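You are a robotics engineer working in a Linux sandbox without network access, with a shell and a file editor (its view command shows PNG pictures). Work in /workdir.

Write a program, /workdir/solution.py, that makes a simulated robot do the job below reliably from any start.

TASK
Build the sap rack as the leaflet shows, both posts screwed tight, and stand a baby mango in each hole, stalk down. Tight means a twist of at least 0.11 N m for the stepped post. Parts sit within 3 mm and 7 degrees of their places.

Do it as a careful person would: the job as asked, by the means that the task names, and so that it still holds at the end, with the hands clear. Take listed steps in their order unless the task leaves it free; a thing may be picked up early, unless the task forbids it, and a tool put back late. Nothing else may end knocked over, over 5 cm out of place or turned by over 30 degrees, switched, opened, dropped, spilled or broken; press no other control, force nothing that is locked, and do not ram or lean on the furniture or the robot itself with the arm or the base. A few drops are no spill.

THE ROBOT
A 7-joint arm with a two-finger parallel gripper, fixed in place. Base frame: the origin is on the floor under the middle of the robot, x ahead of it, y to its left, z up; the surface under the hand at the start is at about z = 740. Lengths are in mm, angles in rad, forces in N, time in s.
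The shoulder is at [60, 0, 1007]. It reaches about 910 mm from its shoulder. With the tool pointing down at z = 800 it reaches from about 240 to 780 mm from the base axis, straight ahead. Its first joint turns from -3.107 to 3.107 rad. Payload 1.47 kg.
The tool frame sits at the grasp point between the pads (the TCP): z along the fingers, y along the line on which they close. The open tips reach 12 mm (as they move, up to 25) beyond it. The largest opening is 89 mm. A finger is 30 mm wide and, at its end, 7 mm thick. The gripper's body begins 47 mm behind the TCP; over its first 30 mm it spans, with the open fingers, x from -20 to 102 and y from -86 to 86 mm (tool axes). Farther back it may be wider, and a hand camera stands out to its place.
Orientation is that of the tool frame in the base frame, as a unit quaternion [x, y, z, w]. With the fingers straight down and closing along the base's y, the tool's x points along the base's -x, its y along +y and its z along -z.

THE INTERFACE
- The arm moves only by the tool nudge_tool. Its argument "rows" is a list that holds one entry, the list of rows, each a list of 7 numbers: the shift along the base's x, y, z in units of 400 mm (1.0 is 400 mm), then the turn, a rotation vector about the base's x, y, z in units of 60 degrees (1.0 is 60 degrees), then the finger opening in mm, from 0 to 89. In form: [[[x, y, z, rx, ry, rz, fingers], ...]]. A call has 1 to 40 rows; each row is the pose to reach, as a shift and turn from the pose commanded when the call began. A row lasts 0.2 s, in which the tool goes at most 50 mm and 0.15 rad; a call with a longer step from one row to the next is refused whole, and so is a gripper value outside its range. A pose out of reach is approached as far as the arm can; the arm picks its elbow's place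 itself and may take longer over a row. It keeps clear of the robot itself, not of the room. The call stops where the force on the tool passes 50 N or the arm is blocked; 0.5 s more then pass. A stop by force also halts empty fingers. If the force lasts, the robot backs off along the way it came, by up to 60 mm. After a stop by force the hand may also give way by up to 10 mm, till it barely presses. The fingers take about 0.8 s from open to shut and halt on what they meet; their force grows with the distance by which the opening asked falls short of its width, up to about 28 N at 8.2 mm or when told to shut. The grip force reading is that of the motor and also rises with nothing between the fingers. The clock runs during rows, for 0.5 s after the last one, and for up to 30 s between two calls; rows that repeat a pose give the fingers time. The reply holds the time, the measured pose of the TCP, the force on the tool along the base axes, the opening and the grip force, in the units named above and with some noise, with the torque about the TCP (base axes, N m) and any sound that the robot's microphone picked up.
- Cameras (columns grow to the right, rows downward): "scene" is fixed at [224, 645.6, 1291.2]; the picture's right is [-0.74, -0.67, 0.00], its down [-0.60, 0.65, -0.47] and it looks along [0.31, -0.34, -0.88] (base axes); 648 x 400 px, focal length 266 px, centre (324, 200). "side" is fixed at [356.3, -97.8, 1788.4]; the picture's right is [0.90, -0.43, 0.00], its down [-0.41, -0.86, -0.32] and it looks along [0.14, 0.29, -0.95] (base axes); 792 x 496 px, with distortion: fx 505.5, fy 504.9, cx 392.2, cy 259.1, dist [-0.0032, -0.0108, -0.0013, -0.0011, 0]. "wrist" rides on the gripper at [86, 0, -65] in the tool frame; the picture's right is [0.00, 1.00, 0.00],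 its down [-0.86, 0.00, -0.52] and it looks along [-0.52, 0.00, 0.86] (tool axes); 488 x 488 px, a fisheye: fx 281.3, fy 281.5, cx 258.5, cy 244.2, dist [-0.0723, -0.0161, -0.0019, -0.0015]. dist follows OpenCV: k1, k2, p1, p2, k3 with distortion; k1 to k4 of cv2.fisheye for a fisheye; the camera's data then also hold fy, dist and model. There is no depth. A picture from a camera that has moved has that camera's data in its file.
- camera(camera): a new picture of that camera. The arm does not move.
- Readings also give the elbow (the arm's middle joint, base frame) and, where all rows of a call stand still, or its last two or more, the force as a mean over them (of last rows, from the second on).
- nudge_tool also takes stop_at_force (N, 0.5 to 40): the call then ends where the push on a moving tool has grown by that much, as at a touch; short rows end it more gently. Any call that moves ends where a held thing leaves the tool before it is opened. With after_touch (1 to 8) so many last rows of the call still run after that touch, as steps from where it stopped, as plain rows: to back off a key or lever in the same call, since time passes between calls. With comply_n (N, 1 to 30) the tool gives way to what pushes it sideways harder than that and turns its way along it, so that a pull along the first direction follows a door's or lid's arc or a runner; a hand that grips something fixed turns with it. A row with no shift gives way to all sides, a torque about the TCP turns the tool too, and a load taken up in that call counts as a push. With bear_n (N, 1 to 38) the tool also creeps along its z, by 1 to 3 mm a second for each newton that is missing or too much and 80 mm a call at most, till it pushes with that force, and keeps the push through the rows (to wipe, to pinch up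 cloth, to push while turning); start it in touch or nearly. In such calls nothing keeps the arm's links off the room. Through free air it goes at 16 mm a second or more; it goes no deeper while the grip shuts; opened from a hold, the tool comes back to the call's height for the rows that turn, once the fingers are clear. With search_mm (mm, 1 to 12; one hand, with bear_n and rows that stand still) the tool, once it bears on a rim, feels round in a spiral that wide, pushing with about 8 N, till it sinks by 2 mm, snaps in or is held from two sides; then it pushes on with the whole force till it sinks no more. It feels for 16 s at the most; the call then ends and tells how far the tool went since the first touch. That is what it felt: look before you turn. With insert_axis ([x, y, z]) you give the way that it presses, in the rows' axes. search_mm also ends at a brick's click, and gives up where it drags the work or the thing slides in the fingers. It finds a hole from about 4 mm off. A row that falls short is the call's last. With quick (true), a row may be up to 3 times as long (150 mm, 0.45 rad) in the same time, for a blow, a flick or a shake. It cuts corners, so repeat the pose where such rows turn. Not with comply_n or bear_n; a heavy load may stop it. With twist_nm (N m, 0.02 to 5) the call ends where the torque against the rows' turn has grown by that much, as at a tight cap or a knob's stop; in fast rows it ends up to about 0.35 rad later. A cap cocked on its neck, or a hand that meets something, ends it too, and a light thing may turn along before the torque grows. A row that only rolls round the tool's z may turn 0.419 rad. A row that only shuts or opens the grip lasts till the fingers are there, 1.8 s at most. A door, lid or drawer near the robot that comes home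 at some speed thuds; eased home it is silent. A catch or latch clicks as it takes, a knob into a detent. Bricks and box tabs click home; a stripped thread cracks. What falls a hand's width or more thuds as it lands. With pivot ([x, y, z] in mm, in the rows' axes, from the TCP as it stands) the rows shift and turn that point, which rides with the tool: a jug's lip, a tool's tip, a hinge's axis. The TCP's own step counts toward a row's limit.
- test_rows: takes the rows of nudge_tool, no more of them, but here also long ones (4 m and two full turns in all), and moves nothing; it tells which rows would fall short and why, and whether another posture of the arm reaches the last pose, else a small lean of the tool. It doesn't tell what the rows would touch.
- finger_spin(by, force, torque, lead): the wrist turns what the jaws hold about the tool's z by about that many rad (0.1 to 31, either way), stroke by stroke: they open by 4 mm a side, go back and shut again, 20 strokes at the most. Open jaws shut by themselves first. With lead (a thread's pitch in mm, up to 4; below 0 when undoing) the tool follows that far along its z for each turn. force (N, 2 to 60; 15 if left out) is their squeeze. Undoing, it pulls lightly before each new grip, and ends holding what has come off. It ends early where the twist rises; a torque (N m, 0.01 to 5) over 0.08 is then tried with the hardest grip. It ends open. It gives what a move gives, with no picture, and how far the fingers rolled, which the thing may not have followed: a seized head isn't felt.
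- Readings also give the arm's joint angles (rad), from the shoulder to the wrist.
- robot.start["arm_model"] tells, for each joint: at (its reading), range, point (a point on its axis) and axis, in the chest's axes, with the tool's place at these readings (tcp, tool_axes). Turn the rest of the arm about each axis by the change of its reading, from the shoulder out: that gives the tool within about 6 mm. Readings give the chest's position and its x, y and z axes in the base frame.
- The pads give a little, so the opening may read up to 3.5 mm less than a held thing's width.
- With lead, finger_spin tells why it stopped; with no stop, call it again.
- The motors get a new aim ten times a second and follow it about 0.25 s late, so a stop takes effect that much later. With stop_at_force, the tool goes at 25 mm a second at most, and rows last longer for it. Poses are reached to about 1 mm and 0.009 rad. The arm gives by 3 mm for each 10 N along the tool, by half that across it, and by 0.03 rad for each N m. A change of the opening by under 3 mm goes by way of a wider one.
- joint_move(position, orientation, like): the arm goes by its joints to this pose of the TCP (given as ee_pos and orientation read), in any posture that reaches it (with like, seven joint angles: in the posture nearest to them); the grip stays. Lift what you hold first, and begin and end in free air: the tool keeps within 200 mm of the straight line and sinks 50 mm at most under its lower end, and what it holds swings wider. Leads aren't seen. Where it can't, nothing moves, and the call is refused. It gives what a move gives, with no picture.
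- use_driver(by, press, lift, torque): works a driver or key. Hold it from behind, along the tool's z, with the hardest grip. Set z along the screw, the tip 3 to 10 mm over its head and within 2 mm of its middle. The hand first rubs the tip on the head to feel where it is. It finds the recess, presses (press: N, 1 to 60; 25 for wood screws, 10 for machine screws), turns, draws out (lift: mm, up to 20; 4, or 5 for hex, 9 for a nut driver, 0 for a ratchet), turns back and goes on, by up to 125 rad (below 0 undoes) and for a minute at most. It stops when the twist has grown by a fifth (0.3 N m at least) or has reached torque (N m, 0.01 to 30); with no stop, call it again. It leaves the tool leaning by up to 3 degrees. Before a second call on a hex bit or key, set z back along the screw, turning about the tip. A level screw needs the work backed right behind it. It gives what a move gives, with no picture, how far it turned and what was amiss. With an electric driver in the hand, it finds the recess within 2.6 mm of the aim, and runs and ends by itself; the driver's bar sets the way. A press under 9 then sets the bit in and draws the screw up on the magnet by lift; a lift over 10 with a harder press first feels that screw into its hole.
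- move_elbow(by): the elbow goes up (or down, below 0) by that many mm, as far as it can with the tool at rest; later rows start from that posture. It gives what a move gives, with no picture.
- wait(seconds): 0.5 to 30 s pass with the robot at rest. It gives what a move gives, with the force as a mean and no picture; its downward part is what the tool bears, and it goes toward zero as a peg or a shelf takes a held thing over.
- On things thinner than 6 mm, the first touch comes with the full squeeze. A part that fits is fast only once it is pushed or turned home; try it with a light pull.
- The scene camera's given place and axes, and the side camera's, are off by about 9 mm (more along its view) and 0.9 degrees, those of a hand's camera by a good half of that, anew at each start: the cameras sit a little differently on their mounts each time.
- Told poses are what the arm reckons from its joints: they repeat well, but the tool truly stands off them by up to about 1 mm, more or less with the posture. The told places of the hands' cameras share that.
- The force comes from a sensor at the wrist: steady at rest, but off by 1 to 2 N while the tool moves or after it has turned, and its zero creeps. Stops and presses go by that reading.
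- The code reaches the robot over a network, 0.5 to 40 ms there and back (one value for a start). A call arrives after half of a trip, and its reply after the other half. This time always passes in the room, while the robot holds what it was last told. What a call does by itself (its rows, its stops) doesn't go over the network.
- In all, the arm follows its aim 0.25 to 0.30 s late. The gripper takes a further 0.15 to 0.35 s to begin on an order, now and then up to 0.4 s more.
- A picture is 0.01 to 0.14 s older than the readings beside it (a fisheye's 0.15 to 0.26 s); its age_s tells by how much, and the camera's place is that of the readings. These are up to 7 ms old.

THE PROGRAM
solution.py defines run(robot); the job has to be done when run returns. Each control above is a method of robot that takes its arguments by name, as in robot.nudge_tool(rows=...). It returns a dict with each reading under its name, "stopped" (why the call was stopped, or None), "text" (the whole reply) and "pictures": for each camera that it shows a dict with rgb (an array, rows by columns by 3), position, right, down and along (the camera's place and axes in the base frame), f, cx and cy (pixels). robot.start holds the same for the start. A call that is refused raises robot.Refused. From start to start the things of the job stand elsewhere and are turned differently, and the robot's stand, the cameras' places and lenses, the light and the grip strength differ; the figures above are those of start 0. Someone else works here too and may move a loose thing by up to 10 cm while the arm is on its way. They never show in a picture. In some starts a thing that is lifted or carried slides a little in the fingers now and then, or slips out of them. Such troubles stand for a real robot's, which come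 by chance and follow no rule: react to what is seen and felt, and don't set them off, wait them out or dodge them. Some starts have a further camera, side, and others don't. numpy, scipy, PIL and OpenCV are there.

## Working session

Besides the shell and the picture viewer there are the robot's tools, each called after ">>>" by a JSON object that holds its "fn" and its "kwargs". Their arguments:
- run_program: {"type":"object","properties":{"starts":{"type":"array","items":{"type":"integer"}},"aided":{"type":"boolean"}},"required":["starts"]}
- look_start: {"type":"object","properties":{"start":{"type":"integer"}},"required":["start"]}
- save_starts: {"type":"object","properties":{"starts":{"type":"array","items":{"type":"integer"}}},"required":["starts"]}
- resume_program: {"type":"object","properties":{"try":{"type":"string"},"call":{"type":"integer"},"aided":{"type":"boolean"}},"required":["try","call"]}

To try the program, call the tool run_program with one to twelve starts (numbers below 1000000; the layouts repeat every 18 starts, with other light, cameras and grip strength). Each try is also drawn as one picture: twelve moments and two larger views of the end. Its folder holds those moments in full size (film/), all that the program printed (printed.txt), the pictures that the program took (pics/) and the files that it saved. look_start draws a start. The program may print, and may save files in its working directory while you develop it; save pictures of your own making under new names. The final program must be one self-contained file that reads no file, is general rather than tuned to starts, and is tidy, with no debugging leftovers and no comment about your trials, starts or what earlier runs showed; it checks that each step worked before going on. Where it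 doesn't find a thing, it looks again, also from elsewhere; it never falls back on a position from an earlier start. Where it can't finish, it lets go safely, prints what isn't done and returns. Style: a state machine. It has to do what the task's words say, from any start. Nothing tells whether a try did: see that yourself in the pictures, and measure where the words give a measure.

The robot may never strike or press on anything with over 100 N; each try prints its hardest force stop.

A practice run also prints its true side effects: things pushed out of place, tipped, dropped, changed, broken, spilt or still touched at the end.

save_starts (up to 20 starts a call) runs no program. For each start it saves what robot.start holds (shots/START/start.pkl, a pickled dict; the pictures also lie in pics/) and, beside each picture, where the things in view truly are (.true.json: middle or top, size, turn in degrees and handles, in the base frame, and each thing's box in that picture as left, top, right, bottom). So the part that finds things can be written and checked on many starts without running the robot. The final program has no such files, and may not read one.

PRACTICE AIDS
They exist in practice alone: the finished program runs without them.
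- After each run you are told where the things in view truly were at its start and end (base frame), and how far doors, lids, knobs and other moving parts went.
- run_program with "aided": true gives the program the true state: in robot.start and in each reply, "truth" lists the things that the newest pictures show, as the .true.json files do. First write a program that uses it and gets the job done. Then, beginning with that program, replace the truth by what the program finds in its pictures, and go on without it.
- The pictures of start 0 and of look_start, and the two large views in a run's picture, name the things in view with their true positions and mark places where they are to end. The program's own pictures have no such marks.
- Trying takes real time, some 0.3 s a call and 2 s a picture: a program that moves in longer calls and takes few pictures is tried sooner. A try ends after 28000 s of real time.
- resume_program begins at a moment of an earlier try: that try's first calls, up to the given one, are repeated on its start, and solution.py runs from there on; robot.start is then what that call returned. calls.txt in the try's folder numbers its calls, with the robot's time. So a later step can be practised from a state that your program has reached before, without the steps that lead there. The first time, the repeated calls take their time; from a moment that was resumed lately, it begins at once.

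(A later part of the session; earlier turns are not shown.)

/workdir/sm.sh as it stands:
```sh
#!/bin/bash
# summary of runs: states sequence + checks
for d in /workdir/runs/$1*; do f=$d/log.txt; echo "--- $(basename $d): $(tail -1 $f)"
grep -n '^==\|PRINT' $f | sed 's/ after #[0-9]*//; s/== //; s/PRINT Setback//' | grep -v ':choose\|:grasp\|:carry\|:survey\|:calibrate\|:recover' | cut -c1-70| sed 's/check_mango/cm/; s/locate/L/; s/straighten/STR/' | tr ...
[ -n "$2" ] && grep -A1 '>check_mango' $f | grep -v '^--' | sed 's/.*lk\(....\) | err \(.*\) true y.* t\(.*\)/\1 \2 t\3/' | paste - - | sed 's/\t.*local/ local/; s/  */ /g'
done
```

>>> {"fn": "run_program", "kwargs": {"starts": [862255,907221,738078,590029,181523,181041,937193,651826,351886,93374,99536,645766], "aided": false}}

```text
start 862255: the program ran to its end; ended at 1059 s after 593 calls; force stops 0; side effects: none; picture: runs/044_start862255/film.png
truly, at the start (base frame, mm): rest rail middle [428.0, 131.0, 765.0], turned -45.0 degrees; guide rail middle [601.0, 304.0, 765.0], turned -45.0 degrees; baby mango middle [353.0, 534.0, 771.0], turned -37.0 degrees; baby mango middle [233.0, 484.0, 771.0], turned 50.0 degrees; baby mango middle [201.0, 361.0, 771.0], turned 127.0 degrees; baby mango middle [824.0, 50.0, 771.0], turned 140.0 degrees; baby mango middle [686.0, -96.0, 771.0], turned -57.0 degrees; stepped post middle [322.0, 150.0, 799.0], turned -154.0 degrees; stepped post middle [576.0, -95.0, 799.0], turned -177.0 degrees; drip tray middle [509.0, 212.0, 756.0], turned -45.0 degrees; sap rack board middle [509.0, 212.0, 749.0], turned -45.0 degrees
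truly, at the end (base frame, mm): rest rail middle [508.0, 211.0, 783.0], turned -45.0 degrees; guide rail middle [509.0, 211.0, 841.0], turned -45.0 degrees; baby mango middle [508.0, 214.0, 820.0], turned -54.0 degrees; baby mango middle [456.0, 264.0, 820.0], turned 17.0 degrees; baby mango middle [616.0, 105.0, 820.0], turned -89.0 degrees; baby mango middle [399.0, 319.0, 821.0], turned 75.0 degrees; baby mango middle [562.0, 158.0, 820.0], turned -46.0 degrees; stepped post middle [361.0, 359.0, 803.0], turned -136.0 degrees; stepped post middle [655.0, 65.0, 803.0], turned -159.0 degrees; drip tray middle [508.0, 212.0, 756.0], turned -45.0 degrees; sap rack board middle [509.0, 212.0, 749.0], turned -45.0 degrees; sap rack leaflet middle [768.0, 388.0, 873.0], turned -41.0 degrees
The sap rack is built and filled.

start 907221: the program ran to its end; ended at 937 s after 506 calls; force stops 0; side effects: none; picture: runs/044_start907221/film.png
truly, at the start (base frame, mm): rest rail middle [345.0, -210.0, 765.0], turned -90.0 degrees; guide rail middle [590.0, -210.0, 765.0], turned -90.0 degrees; baby mango middle [577.0, 128.0, 771.0], turned -82.0 degrees; baby mango middle [457.0, 177.0, 771.0], turned 5.0 degrees; baby mango middle [347.0, 113.0, 771.0], turned 82.0 degrees; baby mango middle [681.0, -501.0, 763.0], turned 86.0 degrees; baby mango middle [368.0, -553.0, 771.0], turned -102.0 degrees; stepped post middle [465.0, 99.0, 799.0], turned -110.0 degrees; stepped post middle [529.0, -499.0, 799.0], turned 94.0 degrees; drip tray middle [460.0, -210.0, 756.0], turned -90.0 degrees; sap rack board middle [460.0, -210.0, 749.0], turned -90.0 degrees
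truly, at the end (base frame, mm): rest rail middle [460.0, -209.0, 783.0], turned -90.0 degrees; guide rail middle [459.0, -209.0, 841.0], turned -90.0 degrees; baby mango middle [460.0, -132.0, 820.0], turned 56.0 degrees; baby mango middle [459.0, -287.0, 820.0], turned -29.0 degrees; baby mango middle [459.0, -209.0, 820.0], turned -55.0 degrees; baby mango middle [459.0, -361.0, 820.0], turned -61.0 degrees; baby mango middle [461.0, -57.0, 821.0], turned 93.0 degrees; stepped post middle [460.0, -1.0, 803.0], turned -135.0 degrees; stepped post middle [459.0, -417.0, 803.0], turned 84.0 degrees; drip tray middle [460.0, -209.0, 756.0], turned -90.0 degrees; sap rack board middle [460.0, -210.0, 749.0], turned -90.0 degrees; sap rack leaflet middle [779.0, -168.0, 873.0], turned -86.0 degrees
The sap rack is built and filled.

start 738078: the program ran to its end; ended at 1247 s after 700 calls; force stops 0; side effects: none; picture: runs/044_start738078/film.png
truly, at the start (base frame, mm): rest rail middle [428.0, 272.0, 765.0], turned -45.0 degrees; guide rail middle [601.0, 446.0, 765.0], turned -45.0 degrees; baby mango middle [401.0, 762.0, 764.0], turned -13.0 degrees; baby mango middle [233.0, 625.0, 771.0], turned 50.0 degrees; baby mango middle [201.0, 502.0, 771.0], turned 127.0 degrees; baby mango middle [881.0, 282.0, 765.0], turned 54.0 degrees; baby mango middle [686.0, 46.0, 771.0], turned -57.0 degrees; stepped post middle [130.0, 573.0, 799.0], turned -163.0 degrees; stepped post middle [593.0, 35.0, 799.0], turned -45.0 degrees; drip tray middle [509.0, 354.0, 756.0], turned -45.0 degrees; sap rack board middle [509.0, 354.0, 749.0], turned -45.0 degrees
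truly, at the end (base frame, mm): rest rail middle [508.0, 354.0, 783.0], turned -45.0 degrees; guide rail middle [508.0, 354.0, 841.0], turned -45.0 degrees; baby mango middle [400.0, 461.0, 820.0], turned -47.0 degrees; baby mango middle [617.0, 246.0, 821.0], turned -43.0 degrees; baby mango middle [507.0, 355.0, 820.0], turned -56.0 degrees; baby mango middle [454.0, 405.0, 820.0], turned -20.0 degrees; baby mango middle [562.0, 299.0, 821.0], turned -50.0 degrees; stepped post middle [361.0, 500.0, 803.0], turned -176.0 degrees; stepped post middle [656.0, 207.0, 803.0], turned -29.0 degrees; drip tray middle [509.0, 354.0, 756.0], turned -45.0 degrees; sap rack board middle [509.0, 354.0, 749.0], turned -45.0 degrees; sap rack leaflet middle [740.0, 575.0, 873.0], turned -39.0 degrees
The sap rack is built and filled.

start 590029: the program ran to its end; ended at 918 s after 508 calls; force stops 0; side effects: none; picture: runs/044_start590029/film.png
truly, at the start (base frame, mm): rest rail middle [428.0, 202.0, 765.0], turned -45.0 degrees; guide rail middle [601.0, 375.0, 765.0], turned -45.0 degrees; baby mango middle [353.0, 604.0, 771.0], turned -37.0 degrees; baby mango middle [233.0, 555.0, 771.0], turned 50.0 degrees; baby mango middle [201.0, 432.0, 771.0], turned 127.0 degrees; baby mango middle [824.0, 121.0, 771.0], turned 140.0 degrees; baby mango middle [686.0, -25.0, 771.0], turned -57.0 degrees; stepped post middle [279.0, 458.0, 799.0], turned 45.0 degrees; stepped post middle [735.0, 28.0, 799.0], turned 25.0 degrees
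truly, at the end (base frame, mm): rest rail middle [508.0, 282.0, 783.0], turned -45.0 degrees; guide rail middle [508.0, 282.0, 841.0], turned -45.0 degrees; baby mango middle [563.0, 228.0, 820.0], turned -4.0 degrees; baby mango middle [509.0, 282.0, 820.0], turned -41.0 degrees; baby mango middle [454.0, 336.0, 820.0], turned -67.0 degrees; baby mango middle [616.0, 173.0, 821.0], turned -1.0 degrees; baby mango middle [399.0, 390.0, 820.0], turned -53.0 degrees; stepped post middle [361.0, 429.0, 803.0], turned 33.0 degrees; stepped post middle [656.0, 135.0, 803.0], turned 44.0 degrees; drip tray middle [508.0, 282.0, 756.0], turned -45.0 degrees; sap rack board middle [509.0, 283.0, 749.0], turned -45.0 degrees; sap rack leaflet middle [788.0, 485.0, 873.0], turned -52.0 degrees
The sap rack is built and filled.

start 181523: the program ran to its end; ended at 1110 s after 630 calls; force stops 0; side effects: none; picture: runs/044_start181523/film.png
truly, at the start (base frame, mm): rest rail middle [345.0, -60.0, 765.0], turned -90.0 degrees; guide rail middle [590.0, -60.0, 765.0], turned -90.0 degrees; baby mango middle [666.0, 328.0, 765.0], turned -42.0 degrees; baby mango middle [457.0, 327.0, 771.0], turned 5.0 degrees; baby mango middle [348.0, 263.0, 771.0], turned 82.0 degrees; baby mango middle [667.0, -372.0, 763.0], turned -113.0 degrees; baby mango middle [368.0, -403.0, 771.0], turned -102.0 degrees; stepped post middle [469.0, 261.0, 799.0], turned -152.0 degrees; stepped post middle [403.0, -506.0, 799.0], turned 49.0 degrees; drip tray middle [460.0, -60.0, 756.0], turned -90.0 degrees; sap rack board middle [460.0, -60.0, 749.0], turned -90.0 degrees
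truly, at the end (base frame, mm): rest rail middle [459.0, -60.0, 783.0], turned -90.0 degrees; guide rail middle [460.0, -60.0, 841.0], turned -90.0 degrees; baby mango middle [459.0, -59.0, 820.0], turned 128.0 degrees; baby mango middle [459.0, 15.0, 820.0], turned 77.0 degrees; baby mango middle [459.0, -134.0, 820.0], turned 139.0 degrees; baby mango middle [461.0, -213.0, 821.0], turned -105.0 degrees; baby mango middle [459.0, 93.0, 820.0], turned 62.0 degrees; stepped post middle [459.0, 148.0, 803.0], turned -148.0 degrees; stepped post middle [460.0, -268.0, 803.0], turned 82.0 degrees; drip tray middle [460.0, -60.0, 756.0], turned -90.0 degrees; sap rack board middle [460.0, -60.0, 749.0], turned -90.0 degrees; sap rack leaflet middle [785.0, -24.0, 873.0], turned -95.0 degrees
The sap rack is built and filled.

start 181041: the program ran to its end; ended at 836 s after 471 calls; force stops 0; side effects: none; picture: runs/044_start181041/film.png
truly, at the start (base frame, mm): rest rail middle [345.0, -60.0, 765.0], turned -90.0 degrees; guide rail middle [590.0, -60.0, 765.0], turned -90.0 degrees; baby mango middle [577.0, 278.0, 771.0], turned -82.0 degrees; baby mango middle [457.0, 327.0, 771.0], turned 5.0 degrees; baby mango middle [347.0, 263.0, 771.0], turned 82.0 degrees; baby mango middle [568.0, -398.0, 771.0], turned 95.0 degrees; baby mango middle [368.0, -403.0, 771.0], turned -102.0 degrees; stepped post middle [286.0, 151.0, 799.0], turned 5.0 degrees; stepped post middle [482.0, -479.0, 799.0], turned -50.0 degrees
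truly, at the end (base frame, mm): rest rail middle [459.0, -61.0, 783.0], turned -90.0 degrees; guide rail middle [459.0, -61.0, 841.0], turned -90.0 degrees; baby mango middle [459.0, -59.0, 820.0], turned 29.0 degrees; baby mango middle [460.0, 15.0, 820.0], turned 91.0 degrees; baby mango middle [460.0, -137.0, 821.0], turned 91.0 degrees; baby mango middle [457.0, -213.0, 821.0], turned -65.0 degrees; baby mango middle [458.0, 92.0, 820.0], turned 40.0 degrees; stepped post middle [459.0, 147.0, 803.0], turned -22.0 degrees; stepped post middle [459.0, -269.0, 803.0], turned -17.0 degrees; drip tray middle [459.0, -61.0, 756.0], turned -90.0 degrees; sap rack board middle [460.0, -60.0, 749.0], turned -90.0 degrees; sap rack leaflet middle [782.0, 19.0, 873.0], turned -96.0 degrees
The sap rack is built and filled.

start 937193: the program ran to its end; ended at 1217 s after 721 calls; force stops 0; side effects: none; picture: runs/044_start937193/film.png
truly, at the start (base frame, mm): rest rail middle [345.0, 90.0, 765.0], turned -90.0 degrees; guide rail middle [590.0, 90.0, 765.0], turned -90.0 degrees; baby mango middle [666.0, 469.0, 765.0], turned -34.0 degrees; baby mango middle [457.0, 477.0, 771.0], turned 5.0 degrees; baby mango middle [348.0, 413.0, 771.0], turned 82.0 degrees; baby mango middle [568.0, -248.0, 771.0], turned 95.0 degrees; baby mango middle [368.0, -253.0, 771.0], turned -102.0 degrees; stepped post middle [442.0, 398.0, 799.0], turned 67.0 degrees; stepped post middle [733.0, -217.0, 791.0], turned -16.0 degrees; drip tray middle [460.0, 90.0, 756.0], turned -90.0 degrees; sap rack board middle [460.0, 90.0, 749.0], turned -90.0 degrees
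truly, at the end (base frame, mm): rest rail middle [459.0, 90.0, 783.0], turned -90.0 degrees; guide rail middle [459.0, 90.0, 841.0], turned -90.0 degrees; baby mango middle [459.0, -62.0, 821.0], turned 89.0 degrees; baby mango middle [458.0, 14.0, 820.0], turned 48.0 degrees; baby mango middle [459.0, 242.0, 820.0], turned -95.0 degrees; baby mango middle [459.0, 90.0, 820.0], turned 61.0 degrees; baby mango middle [459.0, 165.0, 820.0], turned -137.0 degrees; stepped post middle [459.0, 298.0, 803.0], turned 71.0 degrees; stepped post middle [459.0, -118.0, 803.0], turned -12.0 degrees; drip tray middle [459.0, 90.0, 756.0], turned -90.0 degrees; sap rack board middle [460.0, 90.0, 749.0], turned -90.0 degrees; sap rack leaflet middle [771.0, 40.0, 873.0], turned -85.0 degrees
The sap rack is built and filled.

start 651826: the program ran to its end; ended at 1105 s after 626 calls; force stops 0; side effects: none; picture: runs/044_start651826/film.png
truly, at the start (base frame, mm): rest rail middle [271.0, 244.0, 765.0], turned 137.0 degrees; guide rail middle [460.0, 446.0, 765.0], turned -45.0 degrees; baby mango middle [282.0, 804.0, 763.0], turned -35.0 degrees; baby mango middle [92.0, 625.0, 771.0], turned 50.0 degrees; baby mango middle [60.0, 502.0, 771.0], turned 127.0 degrees; baby mango middle [751.0, 269.0, 763.0], turned 174.0 degrees; baby mango middle [545.0, 46.0, 771.0], turned -57.0 degrees; stepped post middle [257.0, 627.0, 799.0], turned -142.0 degrees; stepped post middle [682.0, 107.0, 799.0], turned 133.0 degrees; drip tray middle [368.0, 354.0, 756.0], turned -45.0 degrees; sap rack board middle [368.0, 354.0, 749.0], turned -45.0 degrees
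truly, at the end (base frame, mm): rest rail middle [366.0, 353.0, 783.0], turned 135.0 degrees; guide rail middle [367.0, 353.0, 841.0], turned -45.0 degrees; baby mango middle [475.0, 246.0, 821.0], turned -63.0 degrees; baby mango middle [367.0, 354.0, 820.0], turned 140.0 degrees; baby mango middle [312.0, 406.0, 821.0], turned -41.0 degrees; baby mango middle [422.0, 299.0, 821.0], turned -57.0 degrees; baby mango middle [260.0, 460.0, 821.0], turned -63.0 degrees; stepped post middle [220.0, 500.0, 803.0], turned -154.0 degrees; stepped post middle [513.0, 206.0, 803.0], turned 153.0 degrees; drip tray middle [367.0, 353.0, 756.0], turned -45.0 degrees; sap rack board middle [368.0, 354.0, 749.0], turned -45.0 degrees; sap rack leaflet middle [533.0, 636.0, 873.0], turned -47.0 degrees
The sap rack is built and filled.

start 351886: the program ran to its end; ended at 1066 s after 609 calls; force stops 0; side effects: none; picture: runs/044_start351886/film.png
truly, at the start (base frame, mm): rest rail middle [291.0, -165.0, 760.0], turned 91.0 degrees; guide rail middle [590.0, -160.0, 765.0], turned -90.0 degrees; baby mango middle [577.0, 178.0, 771.0], turned -82.0 degrees; baby mango middle [457.0, 227.0, 771.0], turned 5.0 degrees; baby mango middle [348.0, 163.0, 771.0], turned 82.0 degrees; baby mango middle [568.0, -498.0, 771.0], turned 95.0 degrees; baby mango middle [367.0, -503.0, 771.0], turned -102.0 degrees; stepped post middle [732.0, 189.0, 753.0], turned 115.0 degrees; stepped post middle [343.0, -598.0, 799.0], turned -157.0 degrees; drip tray middle [460.0, -160.0, 756.0], turned -90.0 degrees; sap rack board middle [460.0, -160.0, 749.0], turned -90.0 degrees; sap rack leaflet middle [777.0, -160.0, 873.0], turned -95.0 degrees
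truly, at the end (base frame, mm): rest rail middle [459.0, -160.0, 783.0], turned -90.0 degrees; guide rail middle [459.0, -160.0, 841.0], turned -90.0 degrees; baby mango middle [457.0, -161.0, 820.0], turned -36.0 degrees; baby mango middle [460.0, -312.0, 821.0], turned -90.0 degrees; baby mango middle [459.0, -238.0, 820.0], turned -50.0 degrees; baby mango middle [458.0, -8.0, 820.0], turned 57.0 degrees; baby mango middle [458.0, -84.0, 820.0], turned 41.0 degrees; stepped post middle [459.0, 48.0, 803.0], turned -75.0 degrees; stepped post middle [459.0, -368.0, 803.0], turned -123.0 degrees; drip tray middle [459.0, -160.0, 756.0], turned -90.0 degrees; sap rack board middle [460.0, -160.0, 749.0], turned -90.0 degrees; sap rack leaflet middle [777.0, -160.0, 873.0], turned -95.0 degrees
The sap rack is built and filled.

start 93374: the program ran to its end; ended at 1035 s after 577 calls; force stops 0; side effects: none; picture: runs/044_start93374/film.png
truly, at the start (base frame, mm): rest rail middle [356.0, -178.0, 765.0], turned -88.0 degrees; guide rail middle [590.0, -160.0, 765.0], turned -90.0 degrees; baby mango middle [674.0, 202.0, 764.0], turned -40.0 degrees; baby mango middle [457.0, 227.0, 771.0], turned 5.0 degrees; baby mango middle [348.0, 163.0, 771.0], turned 82.0 degrees; baby mango middle [568.0, -498.0, 771.0], turned 95.0 degrees; baby mango middle [367.0, -503.0, 771.0], turned -102.0 degrees; stepped post middle [404.0, 378.0, 753.0], turned 174.0 degrees; stepped post middle [540.0, -596.0, 799.0], turned 129.0 degrees; drip tray middle [460.0, -160.0, 756.0], turned -90.0 degrees; sap rack board middle [460.0, -160.0, 749.0], turned -90.0 degrees
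truly, at the end (base frame, mm): rest rail middle [459.0, -158.0, 783.0], turned -90.0 degrees; guide rail middle [459.0, -159.0, 841.0], turned -90.0 degrees; baby mango middle [459.0, -82.0, 820.0], turned 113.0 degrees; baby mango middle [458.0, -311.0, 821.0], turned -73.0 degrees; baby mango middle [460.0, -235.0, 820.0], turned -101.0 degrees; baby mango middle [459.0, -5.0, 821.0], turned 72.0 degrees; baby mango middle [460.0, -158.0, 820.0], turned 113.0 degrees; stepped post middle [459.0, 49.0, 803.0], turned -31.0 degrees; stepped post middle [458.0, -367.0, 803.0], turned 98.0 degrees; drip tray middle [459.0, -159.0, 756.0], turned -90.0 degrees; sap rack board middle [460.0, -160.0, 749.0], turned -90.0 degrees; sap rack leaflet middle [791.0, -220.0, 873.0], turned -81.0 degrees
The sap rack is built and filled.

start 99536: the program ran to its end; ended at 1243 s after 730 calls; force stops 0; side effects: none; picture: runs/044_start99536/film.png
truly, at the start (base frame, mm): rest rail middle [397.0, 182.0, 762.0], turned 142.0 degrees; guide rail middle [566.0, 410.0, 765.0], turned -45.0 degrees; baby mango middle [317.0, 640.0, 771.0], turned -37.0 degrees; baby mango middle [198.0, 590.0, 771.0], turned 50.0 degrees; baby mango middle [166.0, 467.0, 771.0], turned 127.0 degrees; baby mango middle [789.0, 156.0, 771.0], turned 140.0 degrees; baby mango middle [651.0, 11.0, 771.0], turned -57.0 degrees; stepped post middle [93.0, 687.0, 753.0], turned -166.0 degrees; stepped post middle [565.0, -26.0, 799.0], turned 40.0 degrees; drip tray middle [474.0, 318.0, 756.0], turned -45.0 degrees; sap rack board middle [474.0, 318.0, 749.0], turned -45.0 degrees
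truly, at the end (base frame, mm): rest rail middle [473.0, 318.0, 783.0], turned 135.0 degrees; guide rail middle [473.0, 319.0, 841.0], turned -45.0 degrees; baby mango middle [419.0, 372.0, 820.0], turned -60.0 degrees; baby mango middle [527.0, 265.0, 820.0], turned -22.0 degrees; baby mango middle [473.0, 317.0, 820.0], turned -44.0 degrees; baby mango middle [365.0, 426.0, 820.0], turned -56.0 degrees; baby mango middle [582.0, 210.0, 820.0], turned -100.0 degrees; stepped post middle [326.0, 465.0, 803.0], turned 142.0 degrees; stepped post middle [620.0, 171.0, 803.0], turned 57.0 degrees; drip tray middle [473.0, 318.0, 756.0], turned -45.0 degrees; sap rack board middle [474.0, 318.0, 749.0], turned -45.0 degrees; sap rack leaflet middle [718.0, 548.0, 873.0], turned -44.0 degrees
Setback: the baby mango slipped out.
The sap rack is built and filled.

start 645766: the program ran to its end; ended at 1109 s after 646 calls; force stops 0; side effects: none; picture: runs/044_start645766/film.png
truly, at the start (base frame, mm): rest rail middle [357.0, 202.0, 765.0], turned -45.0 degrees; guide rail middle [530.0, 375.0, 765.0], turned -45.0 degrees; baby mango middle [282.0, 604.0, 771.0], turned -37.0 degrees; baby mango middle [163.0, 555.0, 771.0], turned 50.0 degrees; baby mango middle [130.0, 432.0, 771.0], turned 127.0 degrees; baby mango middle [754.0, 121.0, 771.0], turned 140.0 degrees; baby mango middle [616.0, -25.0, 771.0], turned -57.0 degrees; stepped post middle [351.0, 708.0, 753.0], turned 127.0 degrees; stepped post middle [784.0, 283.0, 791.0], turned 100.0 degrees; drip tray middle [438.0, 283.0, 756.0], turned -45.0 degrees; sap rack board middle [438.0, 283.0, 749.0], turned -45.0 degrees
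truly, at the end (base frame, mm): rest rail middle [438.0, 282.0, 783.0], turned -45.0 degrees; guide rail middle [439.0, 283.0, 841.0], turned -45.0 degrees; baby mango middle [493.0, 228.0, 820.0], turned -36.0 degrees; baby mango middle [384.0, 336.0, 820.0], turned 115.0 degrees; baby mango middle [331.0, 391.0, 820.0], turned -93.0 degrees; baby mango middle [547.0, 174.0, 821.0], turned -41.0 degrees; baby mango middle [440.0, 282.0, 820.0], turned -50.0 degrees; stepped post middle [585.0, 136.0, 803.0], turned 66.0 degrees; stepped post middle [291.0, 429.0, 803.0], turned 179.0 degrees; drip tray middle [438.0, 282.0, 756.0], turned -45.0 degrees; sap rack board middle [438.0, 283.0, 749.0], turned -45.0 degrees; sap rack leaflet middle [588.0, 591.0, 873.0], turned -46.0 degrees
The sap rack is built and filled.
```

```bash
cd /workdir && ./sm.sh 044 | cut -c1-420; grep -n "slipped out" -B22 -A14 runs/044_start99536/log.txt | cut -c1-170
```

```text
--- 044_start181041: END 471 calls 98 pics 0 setbacks cpu 103
31:map_out 47:L 64:lift 77:screw 85:tighten 91:check 100:L 117:lift 130:screw 143:tighten 150:check 159:L 176:lift 189:slip_on 195:check 204:L 221:lift 234:slip_on 240:check 249:L 266:lift 281:stand 287:cm 296:L 313:lift 327:stand 333:cm 342:L 361:lift 375:stand 381:cm 390:L 408:lift 425:stand 431:cm 440:L 457:lift 474:stand 480:cm 492:inspect 493:cm 502:inspect 503:cm 522:STR 530:cm 539:inspect 540:cm 549:inspect 55
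--- 044_start181523: END 630 calls 129 pics 0 setbacks cpu 134
31:map_out 45:search 75:L 93:lift 106:screw 115:tighten 122:check 131:L 148:lift 161:screw 174:tighten 181:check 190:L 207:lift 220:slip_on 226:check 235:L 252:lift 265:slip_on 271:check 280:L 297:lift 312:stand 318:cm 337:STR 345:cm 354:L 371:lift 385:stand 391:cm 408:STR 416:cm 425:L 442:lift 456:stand 462:cm 481:STR 489:cm 498:L 515:lift 531:stand 537:cm 556:STR 564:cm 573:L 594:lift 611:stand 617:cm 636:STR 644:c
--- 044_start351886: END 609 calls 120 pics 0 setbacks cpu 109
28:map_out 44:L 61:lift 75:screw 83:tighten 90:check 99:L 116:lift 132:set_down 138:L 155:lift 169:set_down 175:L 192:lift 205:screw 218:tighten 225:check 234:L 252:lift 271:slip_on 277:check 286:L 303:lift 316:slip_on 322:check 331:L 349:lift 364:stand 370:cm 389:STR 397:cm 406:L 423:lift 440:stand 446:cm 463:STR 471:cm 480:L 497:lift 514:stand 520:cm 530:L 547:lift 563:stand 569:cm 586:STR 594:cm 603:L 626:lift 643
--- 044_start590029: END 508 calls 105 pics 0 setbacks cpu 97
29:map_out 45:L 62:lift 75:screw 83:tighten 90:check 99:L 116:lift 129:screw 137:tighten 144:check 153:L 170:lift 183:slip_on 189:check 198:L 215:lift 228:slip_on 234:check 243:L 260:lift 276:stand 282:cm 292:L 309:lift 325:stand 331:cm 340:L 357:lift 374:stand 380:cm 389:L 406:lift 421:stand 427:cm 445:STR 453:cm 470:STR 478:cm 487:L 507:lift 523:set_down 529:L 546:lift 566:stand 572:cm 581:inspect 582:cm 591:inspec
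--- 044_start645766: END 646 calls 131 pics 0 setbacks cpu 127
31:map_out 45:search 73:L 92:lift 107:set_down 113:L 131:lift 144:screw 152:tighten 159:check 168:L 185:lift 201:set_down 207:L 224:lift 238:set_down 244:L 261:lift 274:screw 283:tighten 290:check 299:L 316:lift 329:slip_on 336:check 345:L 362:lift 375:slip_on 382:check 391:L 408:lift 430:stand 436:cm 446:L 463:lift 477:stand 483:cm 502:STR 510:cm 519:L 537:lift 555:stand 561:cm 578:STR 586:cm 595:L 612:lift 629:stan
--- 044_start651826: END 626 calls 127 pics 0 setbacks cpu 118
31:map_out 47:L 64:lift 77:screw 85:tighten 92:check 101:L 118:lift 131:screw 140:tighten 147:check 156:L 173:lift 186:slip_on 193:check 202:L 219:lift 236:slip_on 242:check 251:L 268:lift 286:stand 292:cm 310:STR 318:cm 327:L 344:lift 364:stand 370:cm 388:STR 396:cm 405:L 422:lift 442:stand 448:cm 457:L 478:lift 495:set_down 501:L 519:lift 539:stand 545:cm 555:L 574:haul 580:L 597:lift 611:stand 617:cm 635:STR 643:c
--- 044_start738078: END 700 calls 136 pics 0 setbacks cpu 148
29:map_out 45:L 62:lift 75:screw 88:tighten 95:check 104:L 124:lift 138:screw 151:tighten 158:check 167:L 184:lift 197:slip_on 203:check 212:L 229:lift 242:slip_on 248:check 257:L 274:lift 290:stand 296:cm 313:STR 321:cm 330:L 347:lift 363:stand 369:cm 389:STR 397:cm 406:L 423:lift 440:stand 446:cm 463:STR 471:cm 481:L 504:haul 510:L 531:lift 546:stand 552:cm 569:STR 577:cm 586:L 609:haul 615:L 624:L 641:haul 647:L 6
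--- 044_start862255: END 593 calls 118 pics 0 setbacks cpu 115
28:map_out 44:L 61:lift 74:screw 82:tighten 89:check 98:L 115:lift 128:screw 141:tighten 148:check 157:L 174:lift 187:slip_on 193:check 202:L 219:lift 232:slip_on 238:check 247:L 264:lift 279:stand 285:cm 303:STR 311:cm 320:L 337:lift 354:stand 360:cm 378:STR 386:cm 395:L 412:lift 427:stand 433:cm 442:L 460:lift 476:stand 482:cm 500:STR 508:cm 527:STR 535:cm 544:L 564:lift 580:set_down 586:L 606:lift 621:stand 627:cm
--- 044_start907221: END 506 calls 104 pics 0 setbacks cpu 99
29:map_out 45:L 62:lift 75:screw 83:tighten 90:check 99:L 116:lift 129:screw 137:tighten 144:check 153:L 170:lift 183:slip_on 189:check 198:L 215:lift 228:slip_on 234:check 243:L 261:lift 276:stand 282:cm 294:L 311:lift 326:stand 332:cm 349:STR 357:cm 366:L 383:lift 397:stand 403:cm 412:L 429:lift 444:stand 450:cm 467:STR 475:cm 484:L 501:lift 517:set_down 523:L 541:lift 563:stand 569:cm 578:inspect 579:cm 588:inspec
--- 044_start93374: END 577 calls 116 pics 0 setbacks cpu 112
31:map_out 47:L 66:lift 81:set_down 87:L 104:lift 117:screw 125:tighten 131:check 141:L 158:lift 173:set_down 179:L 196:lift 209:screw 222:tighten 229:check 238:L 255:lift 268:slip_on 275:check 284:L 301:lift 314:slip_on 320:check 329:L 347:lift 362:stand 368:cm 386:STR 394:cm 403:L 421:lift 440:stand 446:cm 455:L 472:lift 486:stand 492:cm 501:L 518:lift 532:stand 538:cm 555:STR 563:cm 572:L 593:lift 610:set_down 616
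--- 044_start937193: END 721 calls 147 pics 0 setbacks cpu 145
31:map_out 47:L 64:lift 77:screw 85:tighten 92:check 101:L 122:lift 135:screw 152:tighten 159:check 168:L 185:lift 198:slip_on 205:check 214:L 234:lift 247:slip_on 253:check 262:L 279:lift 298:stand 304:cm 314:L 331:lift 349:stand 355:cm 373:STR 381:cm 390:L 407:lift 422:stand 428:cm 438:L 455:lift 472:stand 478:cm 496:STR 504:cm 513:L 533:lift 548:stand 554:cm 573:STR 581:cm 590:inspect 591:cm 600:inspect 601:cm 610
--- 044_start99536: END 730 calls 148 pics 1 setbacks cpu 141
29:map_out 45:L 65:lift 78:screw 91:tighten 98:check 107:L 124:lift 140:set_down 146:L 155:L 172:lift 190:set_down 196:L 213:lift 226:screw 234:tighten 241:check 250:L 267:lift 280:slip_on 286:check 295:L 312:lift 325:slip_on 331:check 340:L 357:lift 373:stand 379:cm 389:L 406:lift 426:stand 432:cm 452:STR 460:cm 469:L 486:lift 502:stand 508:cm 528:STR 536:cm 545:L 562:lift 576:stand 582:cm 602:STR 610:cm 619:L 638:l
724-== inspect after #603
725-== check_mango after #603
726-  #604 nudge_ t1074 [440.2 382.6 955.2] F[-0.3  0.6 -0.5] g88.4/0.0   
727-  #605 joint_ t1075 [493.  330.7 954.3] F[-0.3  0.1 -0.7] g88.4/0.1 dq0.03 J[ 0.7  0.5 -0.   1.3  0.1  1.6  0.1]   
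728-  #607 pic 120
729-  #608 joint_ t1078 [493.3 307.5 954.6] F[-0.1  0.3 -0.6] g88.4/0.0 dq0.00 J[ 0.5  0.3 -0.   1.6  0.3  1.3  0.9]   
730-  #610 pic 121
731-   >check_mango  mango [473.1 320.8 819.5] y-72.8 e-81.8 lk0.76
732-   >rack p tray [473.2 318.6 754.8] y-45.0 e-0.0 lk0.97 local [-1.5  1.4 72.6] [-2.4  7.8]
733-== grasp after #610
734-  #611 nudge_ t1083 [493.4 307.5 954.3] F[-0.1  0.4 -0.4] g59.6/0.0   
735-  #612 joint_ t1085 [472.2 324.6 944.7] F[-0.1  0.4 -0.3] g59.6/0.0 dq0.07 J[ 0.6  0.2  0.1  1.9 -0.   1.1  0.1]   
736-  #614 pic 122
737-  #615 nudge_ t1088 [471.5 324.5 907.4] F[-0.1 -0.1  0.1] g59.6/0.0 {'stop_at_force': 5}  
738-  #617 pic 123
739-  #618 nudge_ t1093 [471.7 324.7 859.7] F[-0.1  0.1  0.1] g59.6/0.2 {'stop_at_force': 5}  
740-  #619 nudge_ t1095 [471.5 324.2 860.3] F[ 0.4 -1.   1. ] g46.4/5.6   
741-   >grasp  mango [473.7 320.5 819.2] y-70.8 e-81.0 lk0.76
742-== straighten after #620
743-  #621 nudge_ t1098 [472.4 325.2 865.9] F[ 0.1 -0.1 -1.4] g46.4/3.5  stopped in row 5: the held thing left the tool; the commanded pose is now the measured one 
744-  #622 nudge_ t1100 [472.9 316.4 868.4] F[ 0.4 -0.2 -1.2] g46.0/2.1   
745-   >straighten  mango [473.7 320.5 819.2] y-70.8 e-81.0 lk0.76
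746:PRINT Setback: the baby mango slipped out.
747-== recover after #622
748-  #623 nudge_ t1102 [472.8 316.8 868.7] F[ 0.1 -0.  -0.1] g46.4/0.3   
749-  #624 nudge_ t1104 [471.8 324.5 945.1] F[-0.1  0.2 -0.1] g46.4/0.1   
750-== find_dropped after #624
751-  #625 nudge_ t1105 [471.8 324.6 945.2] F[-0.1  0.2 -0.1] g88.4/0.0   
752-  #626 joint_ t1106 [493.3 328.4 985.5] F[-0.2  0.3 -0.3] g88.4/0.0 dq0.03 J[ 0.6  0.2  0.   1.7 -0.   1.2  0.1]   
753-  #628 pic 124
754-  #629 joint_ t1110 [430.5 390.9 969.5] F[ 0.1  0.  -0.1] g88.4/0.0 dq0.02 J[ 0.9  0.3  0.   1.6 -0.3  1.3 -1.1]   
755-  #631 pic 125
756-  #632 joint_ t1115 [516.3 243.3 969.9] F[-0.1  0.3 -0.2] g88.4/0.0 dq0.03 J[ 0.4  0.2 -0.   1.8  0.3  1.2  1.3]   
757-  #634 pic 126
758-   mount [ -1.4  -0.6 -12.4] [0.1 0.  0.3]
759-    p tray [473.2 318.5 754.9] y-45.1 e0.0 lk0.88
760-    slab [194.9 935.3 740. ] y131.6 e-0.0 lk0.61
```

```bash
cd /workdir && ls && cat build.sh && grep -n "def straighten" -A60 src/h_job.py | head -120
```

```text
build.sh
cache
cl.py
core.py
dev.py
e1.py
e2.py
e3.py
e4.py
e5.py
e6.py
e7.py
e8.py
ed.py
exp1.py
exp10.py
exp11.py
exp12.py
exp2.py
exp3.py
exp30.py
exp4.py
exp5.py
exp6.py
exp7.py
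exp8.py
exp9.py
fresh.py
good_039.py
good_041.py
hk.py
hooks.py
hooks_base.py
hooks_drop.py
hooks_droprail.py
hooks_stop.py
kin.py
lg.sh
lib0.py
log.txt
mango.pkl
mount22.pkl
mount24.pkl
mount28.pkl
mount30.pkl
mount32.pkl
mount35.pkl
mount5.pkl
o1.txt
o2.txt
pics
replay.py
rp.py
runs
shapefit.py
shots
sm.sh
snap.py
solution.py
src
src_old1
src_old2
src_old3
src_old4
src_old5
src_old6
src_old7
start0
t1.py
t10.py
t11.py
t12.py
t13.py
t14.py
t15.py
t16.py
t17.py
t18.py
t19.py
t2.py
t20.py
t21.py
t22.py
t23.py
t24.py
t25.py
t26.py
t27.py
t28.py
t29.py
t3.py
t30.py
t31.py
t32.py
t33.py
t34.py
t35.py
t36.py
t37.py
t38.py
t39.py
t4.py
t40.py
t41.py
t42.py
t43.py
t44.py
t45.py
t46.py
t47.py
t48.py
t49.py
t5.py
t50.py
t51.py
t52.py
t53.py
t54.py
t55.py
t56.py
t57.py
t58.py
t6.py
t60.py
t61.py
t62.py
t63.py
t64.py
t65.py
t66.py
t67.py
t68.py
t69.py
t7.py
t8.py
t9.py
tools.py
truth.py
v
#!/bin/bash
cd /workdir; cat src/[a-z]_*.py > core.py; cat core.py hooks.py > solution.py; python3 -c "import core"
474:    def straighten(self):
475-        """Eases a leaning mango up in its hole, turns it upright and seats it again."""
476-        seat = self.site.nearest_seat(self.thing)
477-        self.goal = Goal(seated_mango(seat, spin_in(seat, self.thing)), 0, seat)
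478-        self.arm.shift(6 * UP, step=2)
479-        if self.grips():
480-            self.move_part(7, 2)
481-            self.move_part(5, 1)
482-            self.move_part(-2, 0.7, stop_at_force=1.2)
483-        self.way_out = shifted(self.arm.pose, 60 * UP)
484-        self.let_go(self.arm.gap + 10)
485-        self.doubt_mangoes()
486-        return self.check_mango
487-
488-    def doubt_mangoes(self):
489-        """Has all the mangoes looked at again in the end, as the last one may have jolted them."""
490-        for mango in self.world.of(MANGO):
491-            mango.inspected = False
492-
493-    # ------------------------------------------------------------ states: checking and ending
494-
495-    def in_place(self, thing):
496-        seat = self.site.nearest_seat(thing)
497-        offset, lean = local(seat, thing.at), angle_between(thing.axis, seat[:3, 2])
498-        return length(offset[:2]) < 2.3 and abs(offset[2]) < 3 and lean < np.radians(7.5 if thing.shape is MANGO else 5)
499-
500-    def accept(self, thing):
501-        self.site.rack.riders.append(thing)
502-        self.follow_rack(self.views)
503-        self.planner.whim = 0.0
504-        return self.choose
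505-
506-    def check(self):
507-        """Looks whether a post or a rail sits in its place, and where the rack is now."""
508-        thing, rack, others = self.thing, self.site.rack, self.world.things
509-        seat = inverse(rack.pose) @ self.site.nearest_seat(thing)
510-        self.arm.fingers(89, rows=1)
511-        self.views = self.look_at_rack()
512-        if thing.shape is not POST:
513-            self.follow_rack(self.views)
514-            fit([thing], self.views, [held_near(thing.pose, 5, 0.1, 0.3)], (8, 4, 2), others)
515-            thing.likeness = likeness(thing, self.views, others)
516-            if thing.likeness < self.SURE or not self.in_place(thing):
517-                raise Setback(f'the {thing.shape.name} does not sit right')
518-        thing.pose = rack.pose @ seat
519-        return self.accept(thing)
520-
521-    def check_mango(self):
522-        """Looks whether a mango stands upright in its hole."""
523-        mango = self.thing
524-        self.arm.fingers(89, rows=1)
525-        self.views = self.look_at([mango.at + 15 * UP] * 2, 150)
526-        self.follow_rack(self.views)
527-        if settle_in_seat(mango, self.site.nearest_seat(mango), self.views, self.world.things) < self.SURE:
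528-            print('A mango is not seen in its hole.')
529-            self.world.things.remove(mango)
530-            return self.find_dropped
531-        if not self.in_place(mango) and mango.straightenings < 5:
532-            mango.straightenings += 1
533-            self.plan = self.site.by_the_top(mango, self.arm.joints)
534-            if self.plan:
```

```bash
cd /workdir && ./build.sh && cp core.py solution.py && cp core.py good_045.py && wc solution.py && grep -nE "open\(|imwrite|pickle|np\.save|truth|import " solution.py; cat fresh.py; python3 fresh.py 0 1 2 3 4 5 6 7 8 9 10 11; cat sm.sh
```

```text
  2102  12475 104075 solution.py
5:import itertools
6:from dataclasses import dataclass, field
7:from functools import cached_property, lru_cache
9:import cv2
10:import numpy as np
11:from scipy.spatial.transform import Rotation
import random,sys,glob
used={int(d.split('start')[1]) for d in glob.glob('runs/*_start*')}
out=[]
for l in map(int,sys.argv[1:]):
    while True:
        n=18*random.randrange(100,55000)+l
        if n not in used: break
    out.append(n)
print(out)
[786492, 680257, 782696, 779367, 311080, 313439, 415068, 658627, 335240, 659601, 300232, 424775]
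#!/bin/bash
# summary of runs: states sequence + checks
for d in /workdir/runs/$1*; do f=$d/log.txt; echo "--- $(basename $d): $(tail -1 $f)"
grep -n '^==\|PRINT' $f | sed 's/ after #[0-9]*//; s/== //; s/PRINT Setback//' | grep -v ':choose\|:grasp\|:carry\|:survey\|:calibrate\|:recover' | cut -c1-70| sed 's/check_mango/cm/; s/locate/L/; s/straighten/STR/' | tr '\n' ' '; echo
[ -n "$2" ] && grep -A1 '>check_mango' $f | grep -v '^--' | sed 's/.*lk\(....\) | err \(.*\) true y.* t\(.*\)/\1 \2 t\3/' | paste - - | sed 's/\t.*local/ local/; s/  */ /g'
done
```

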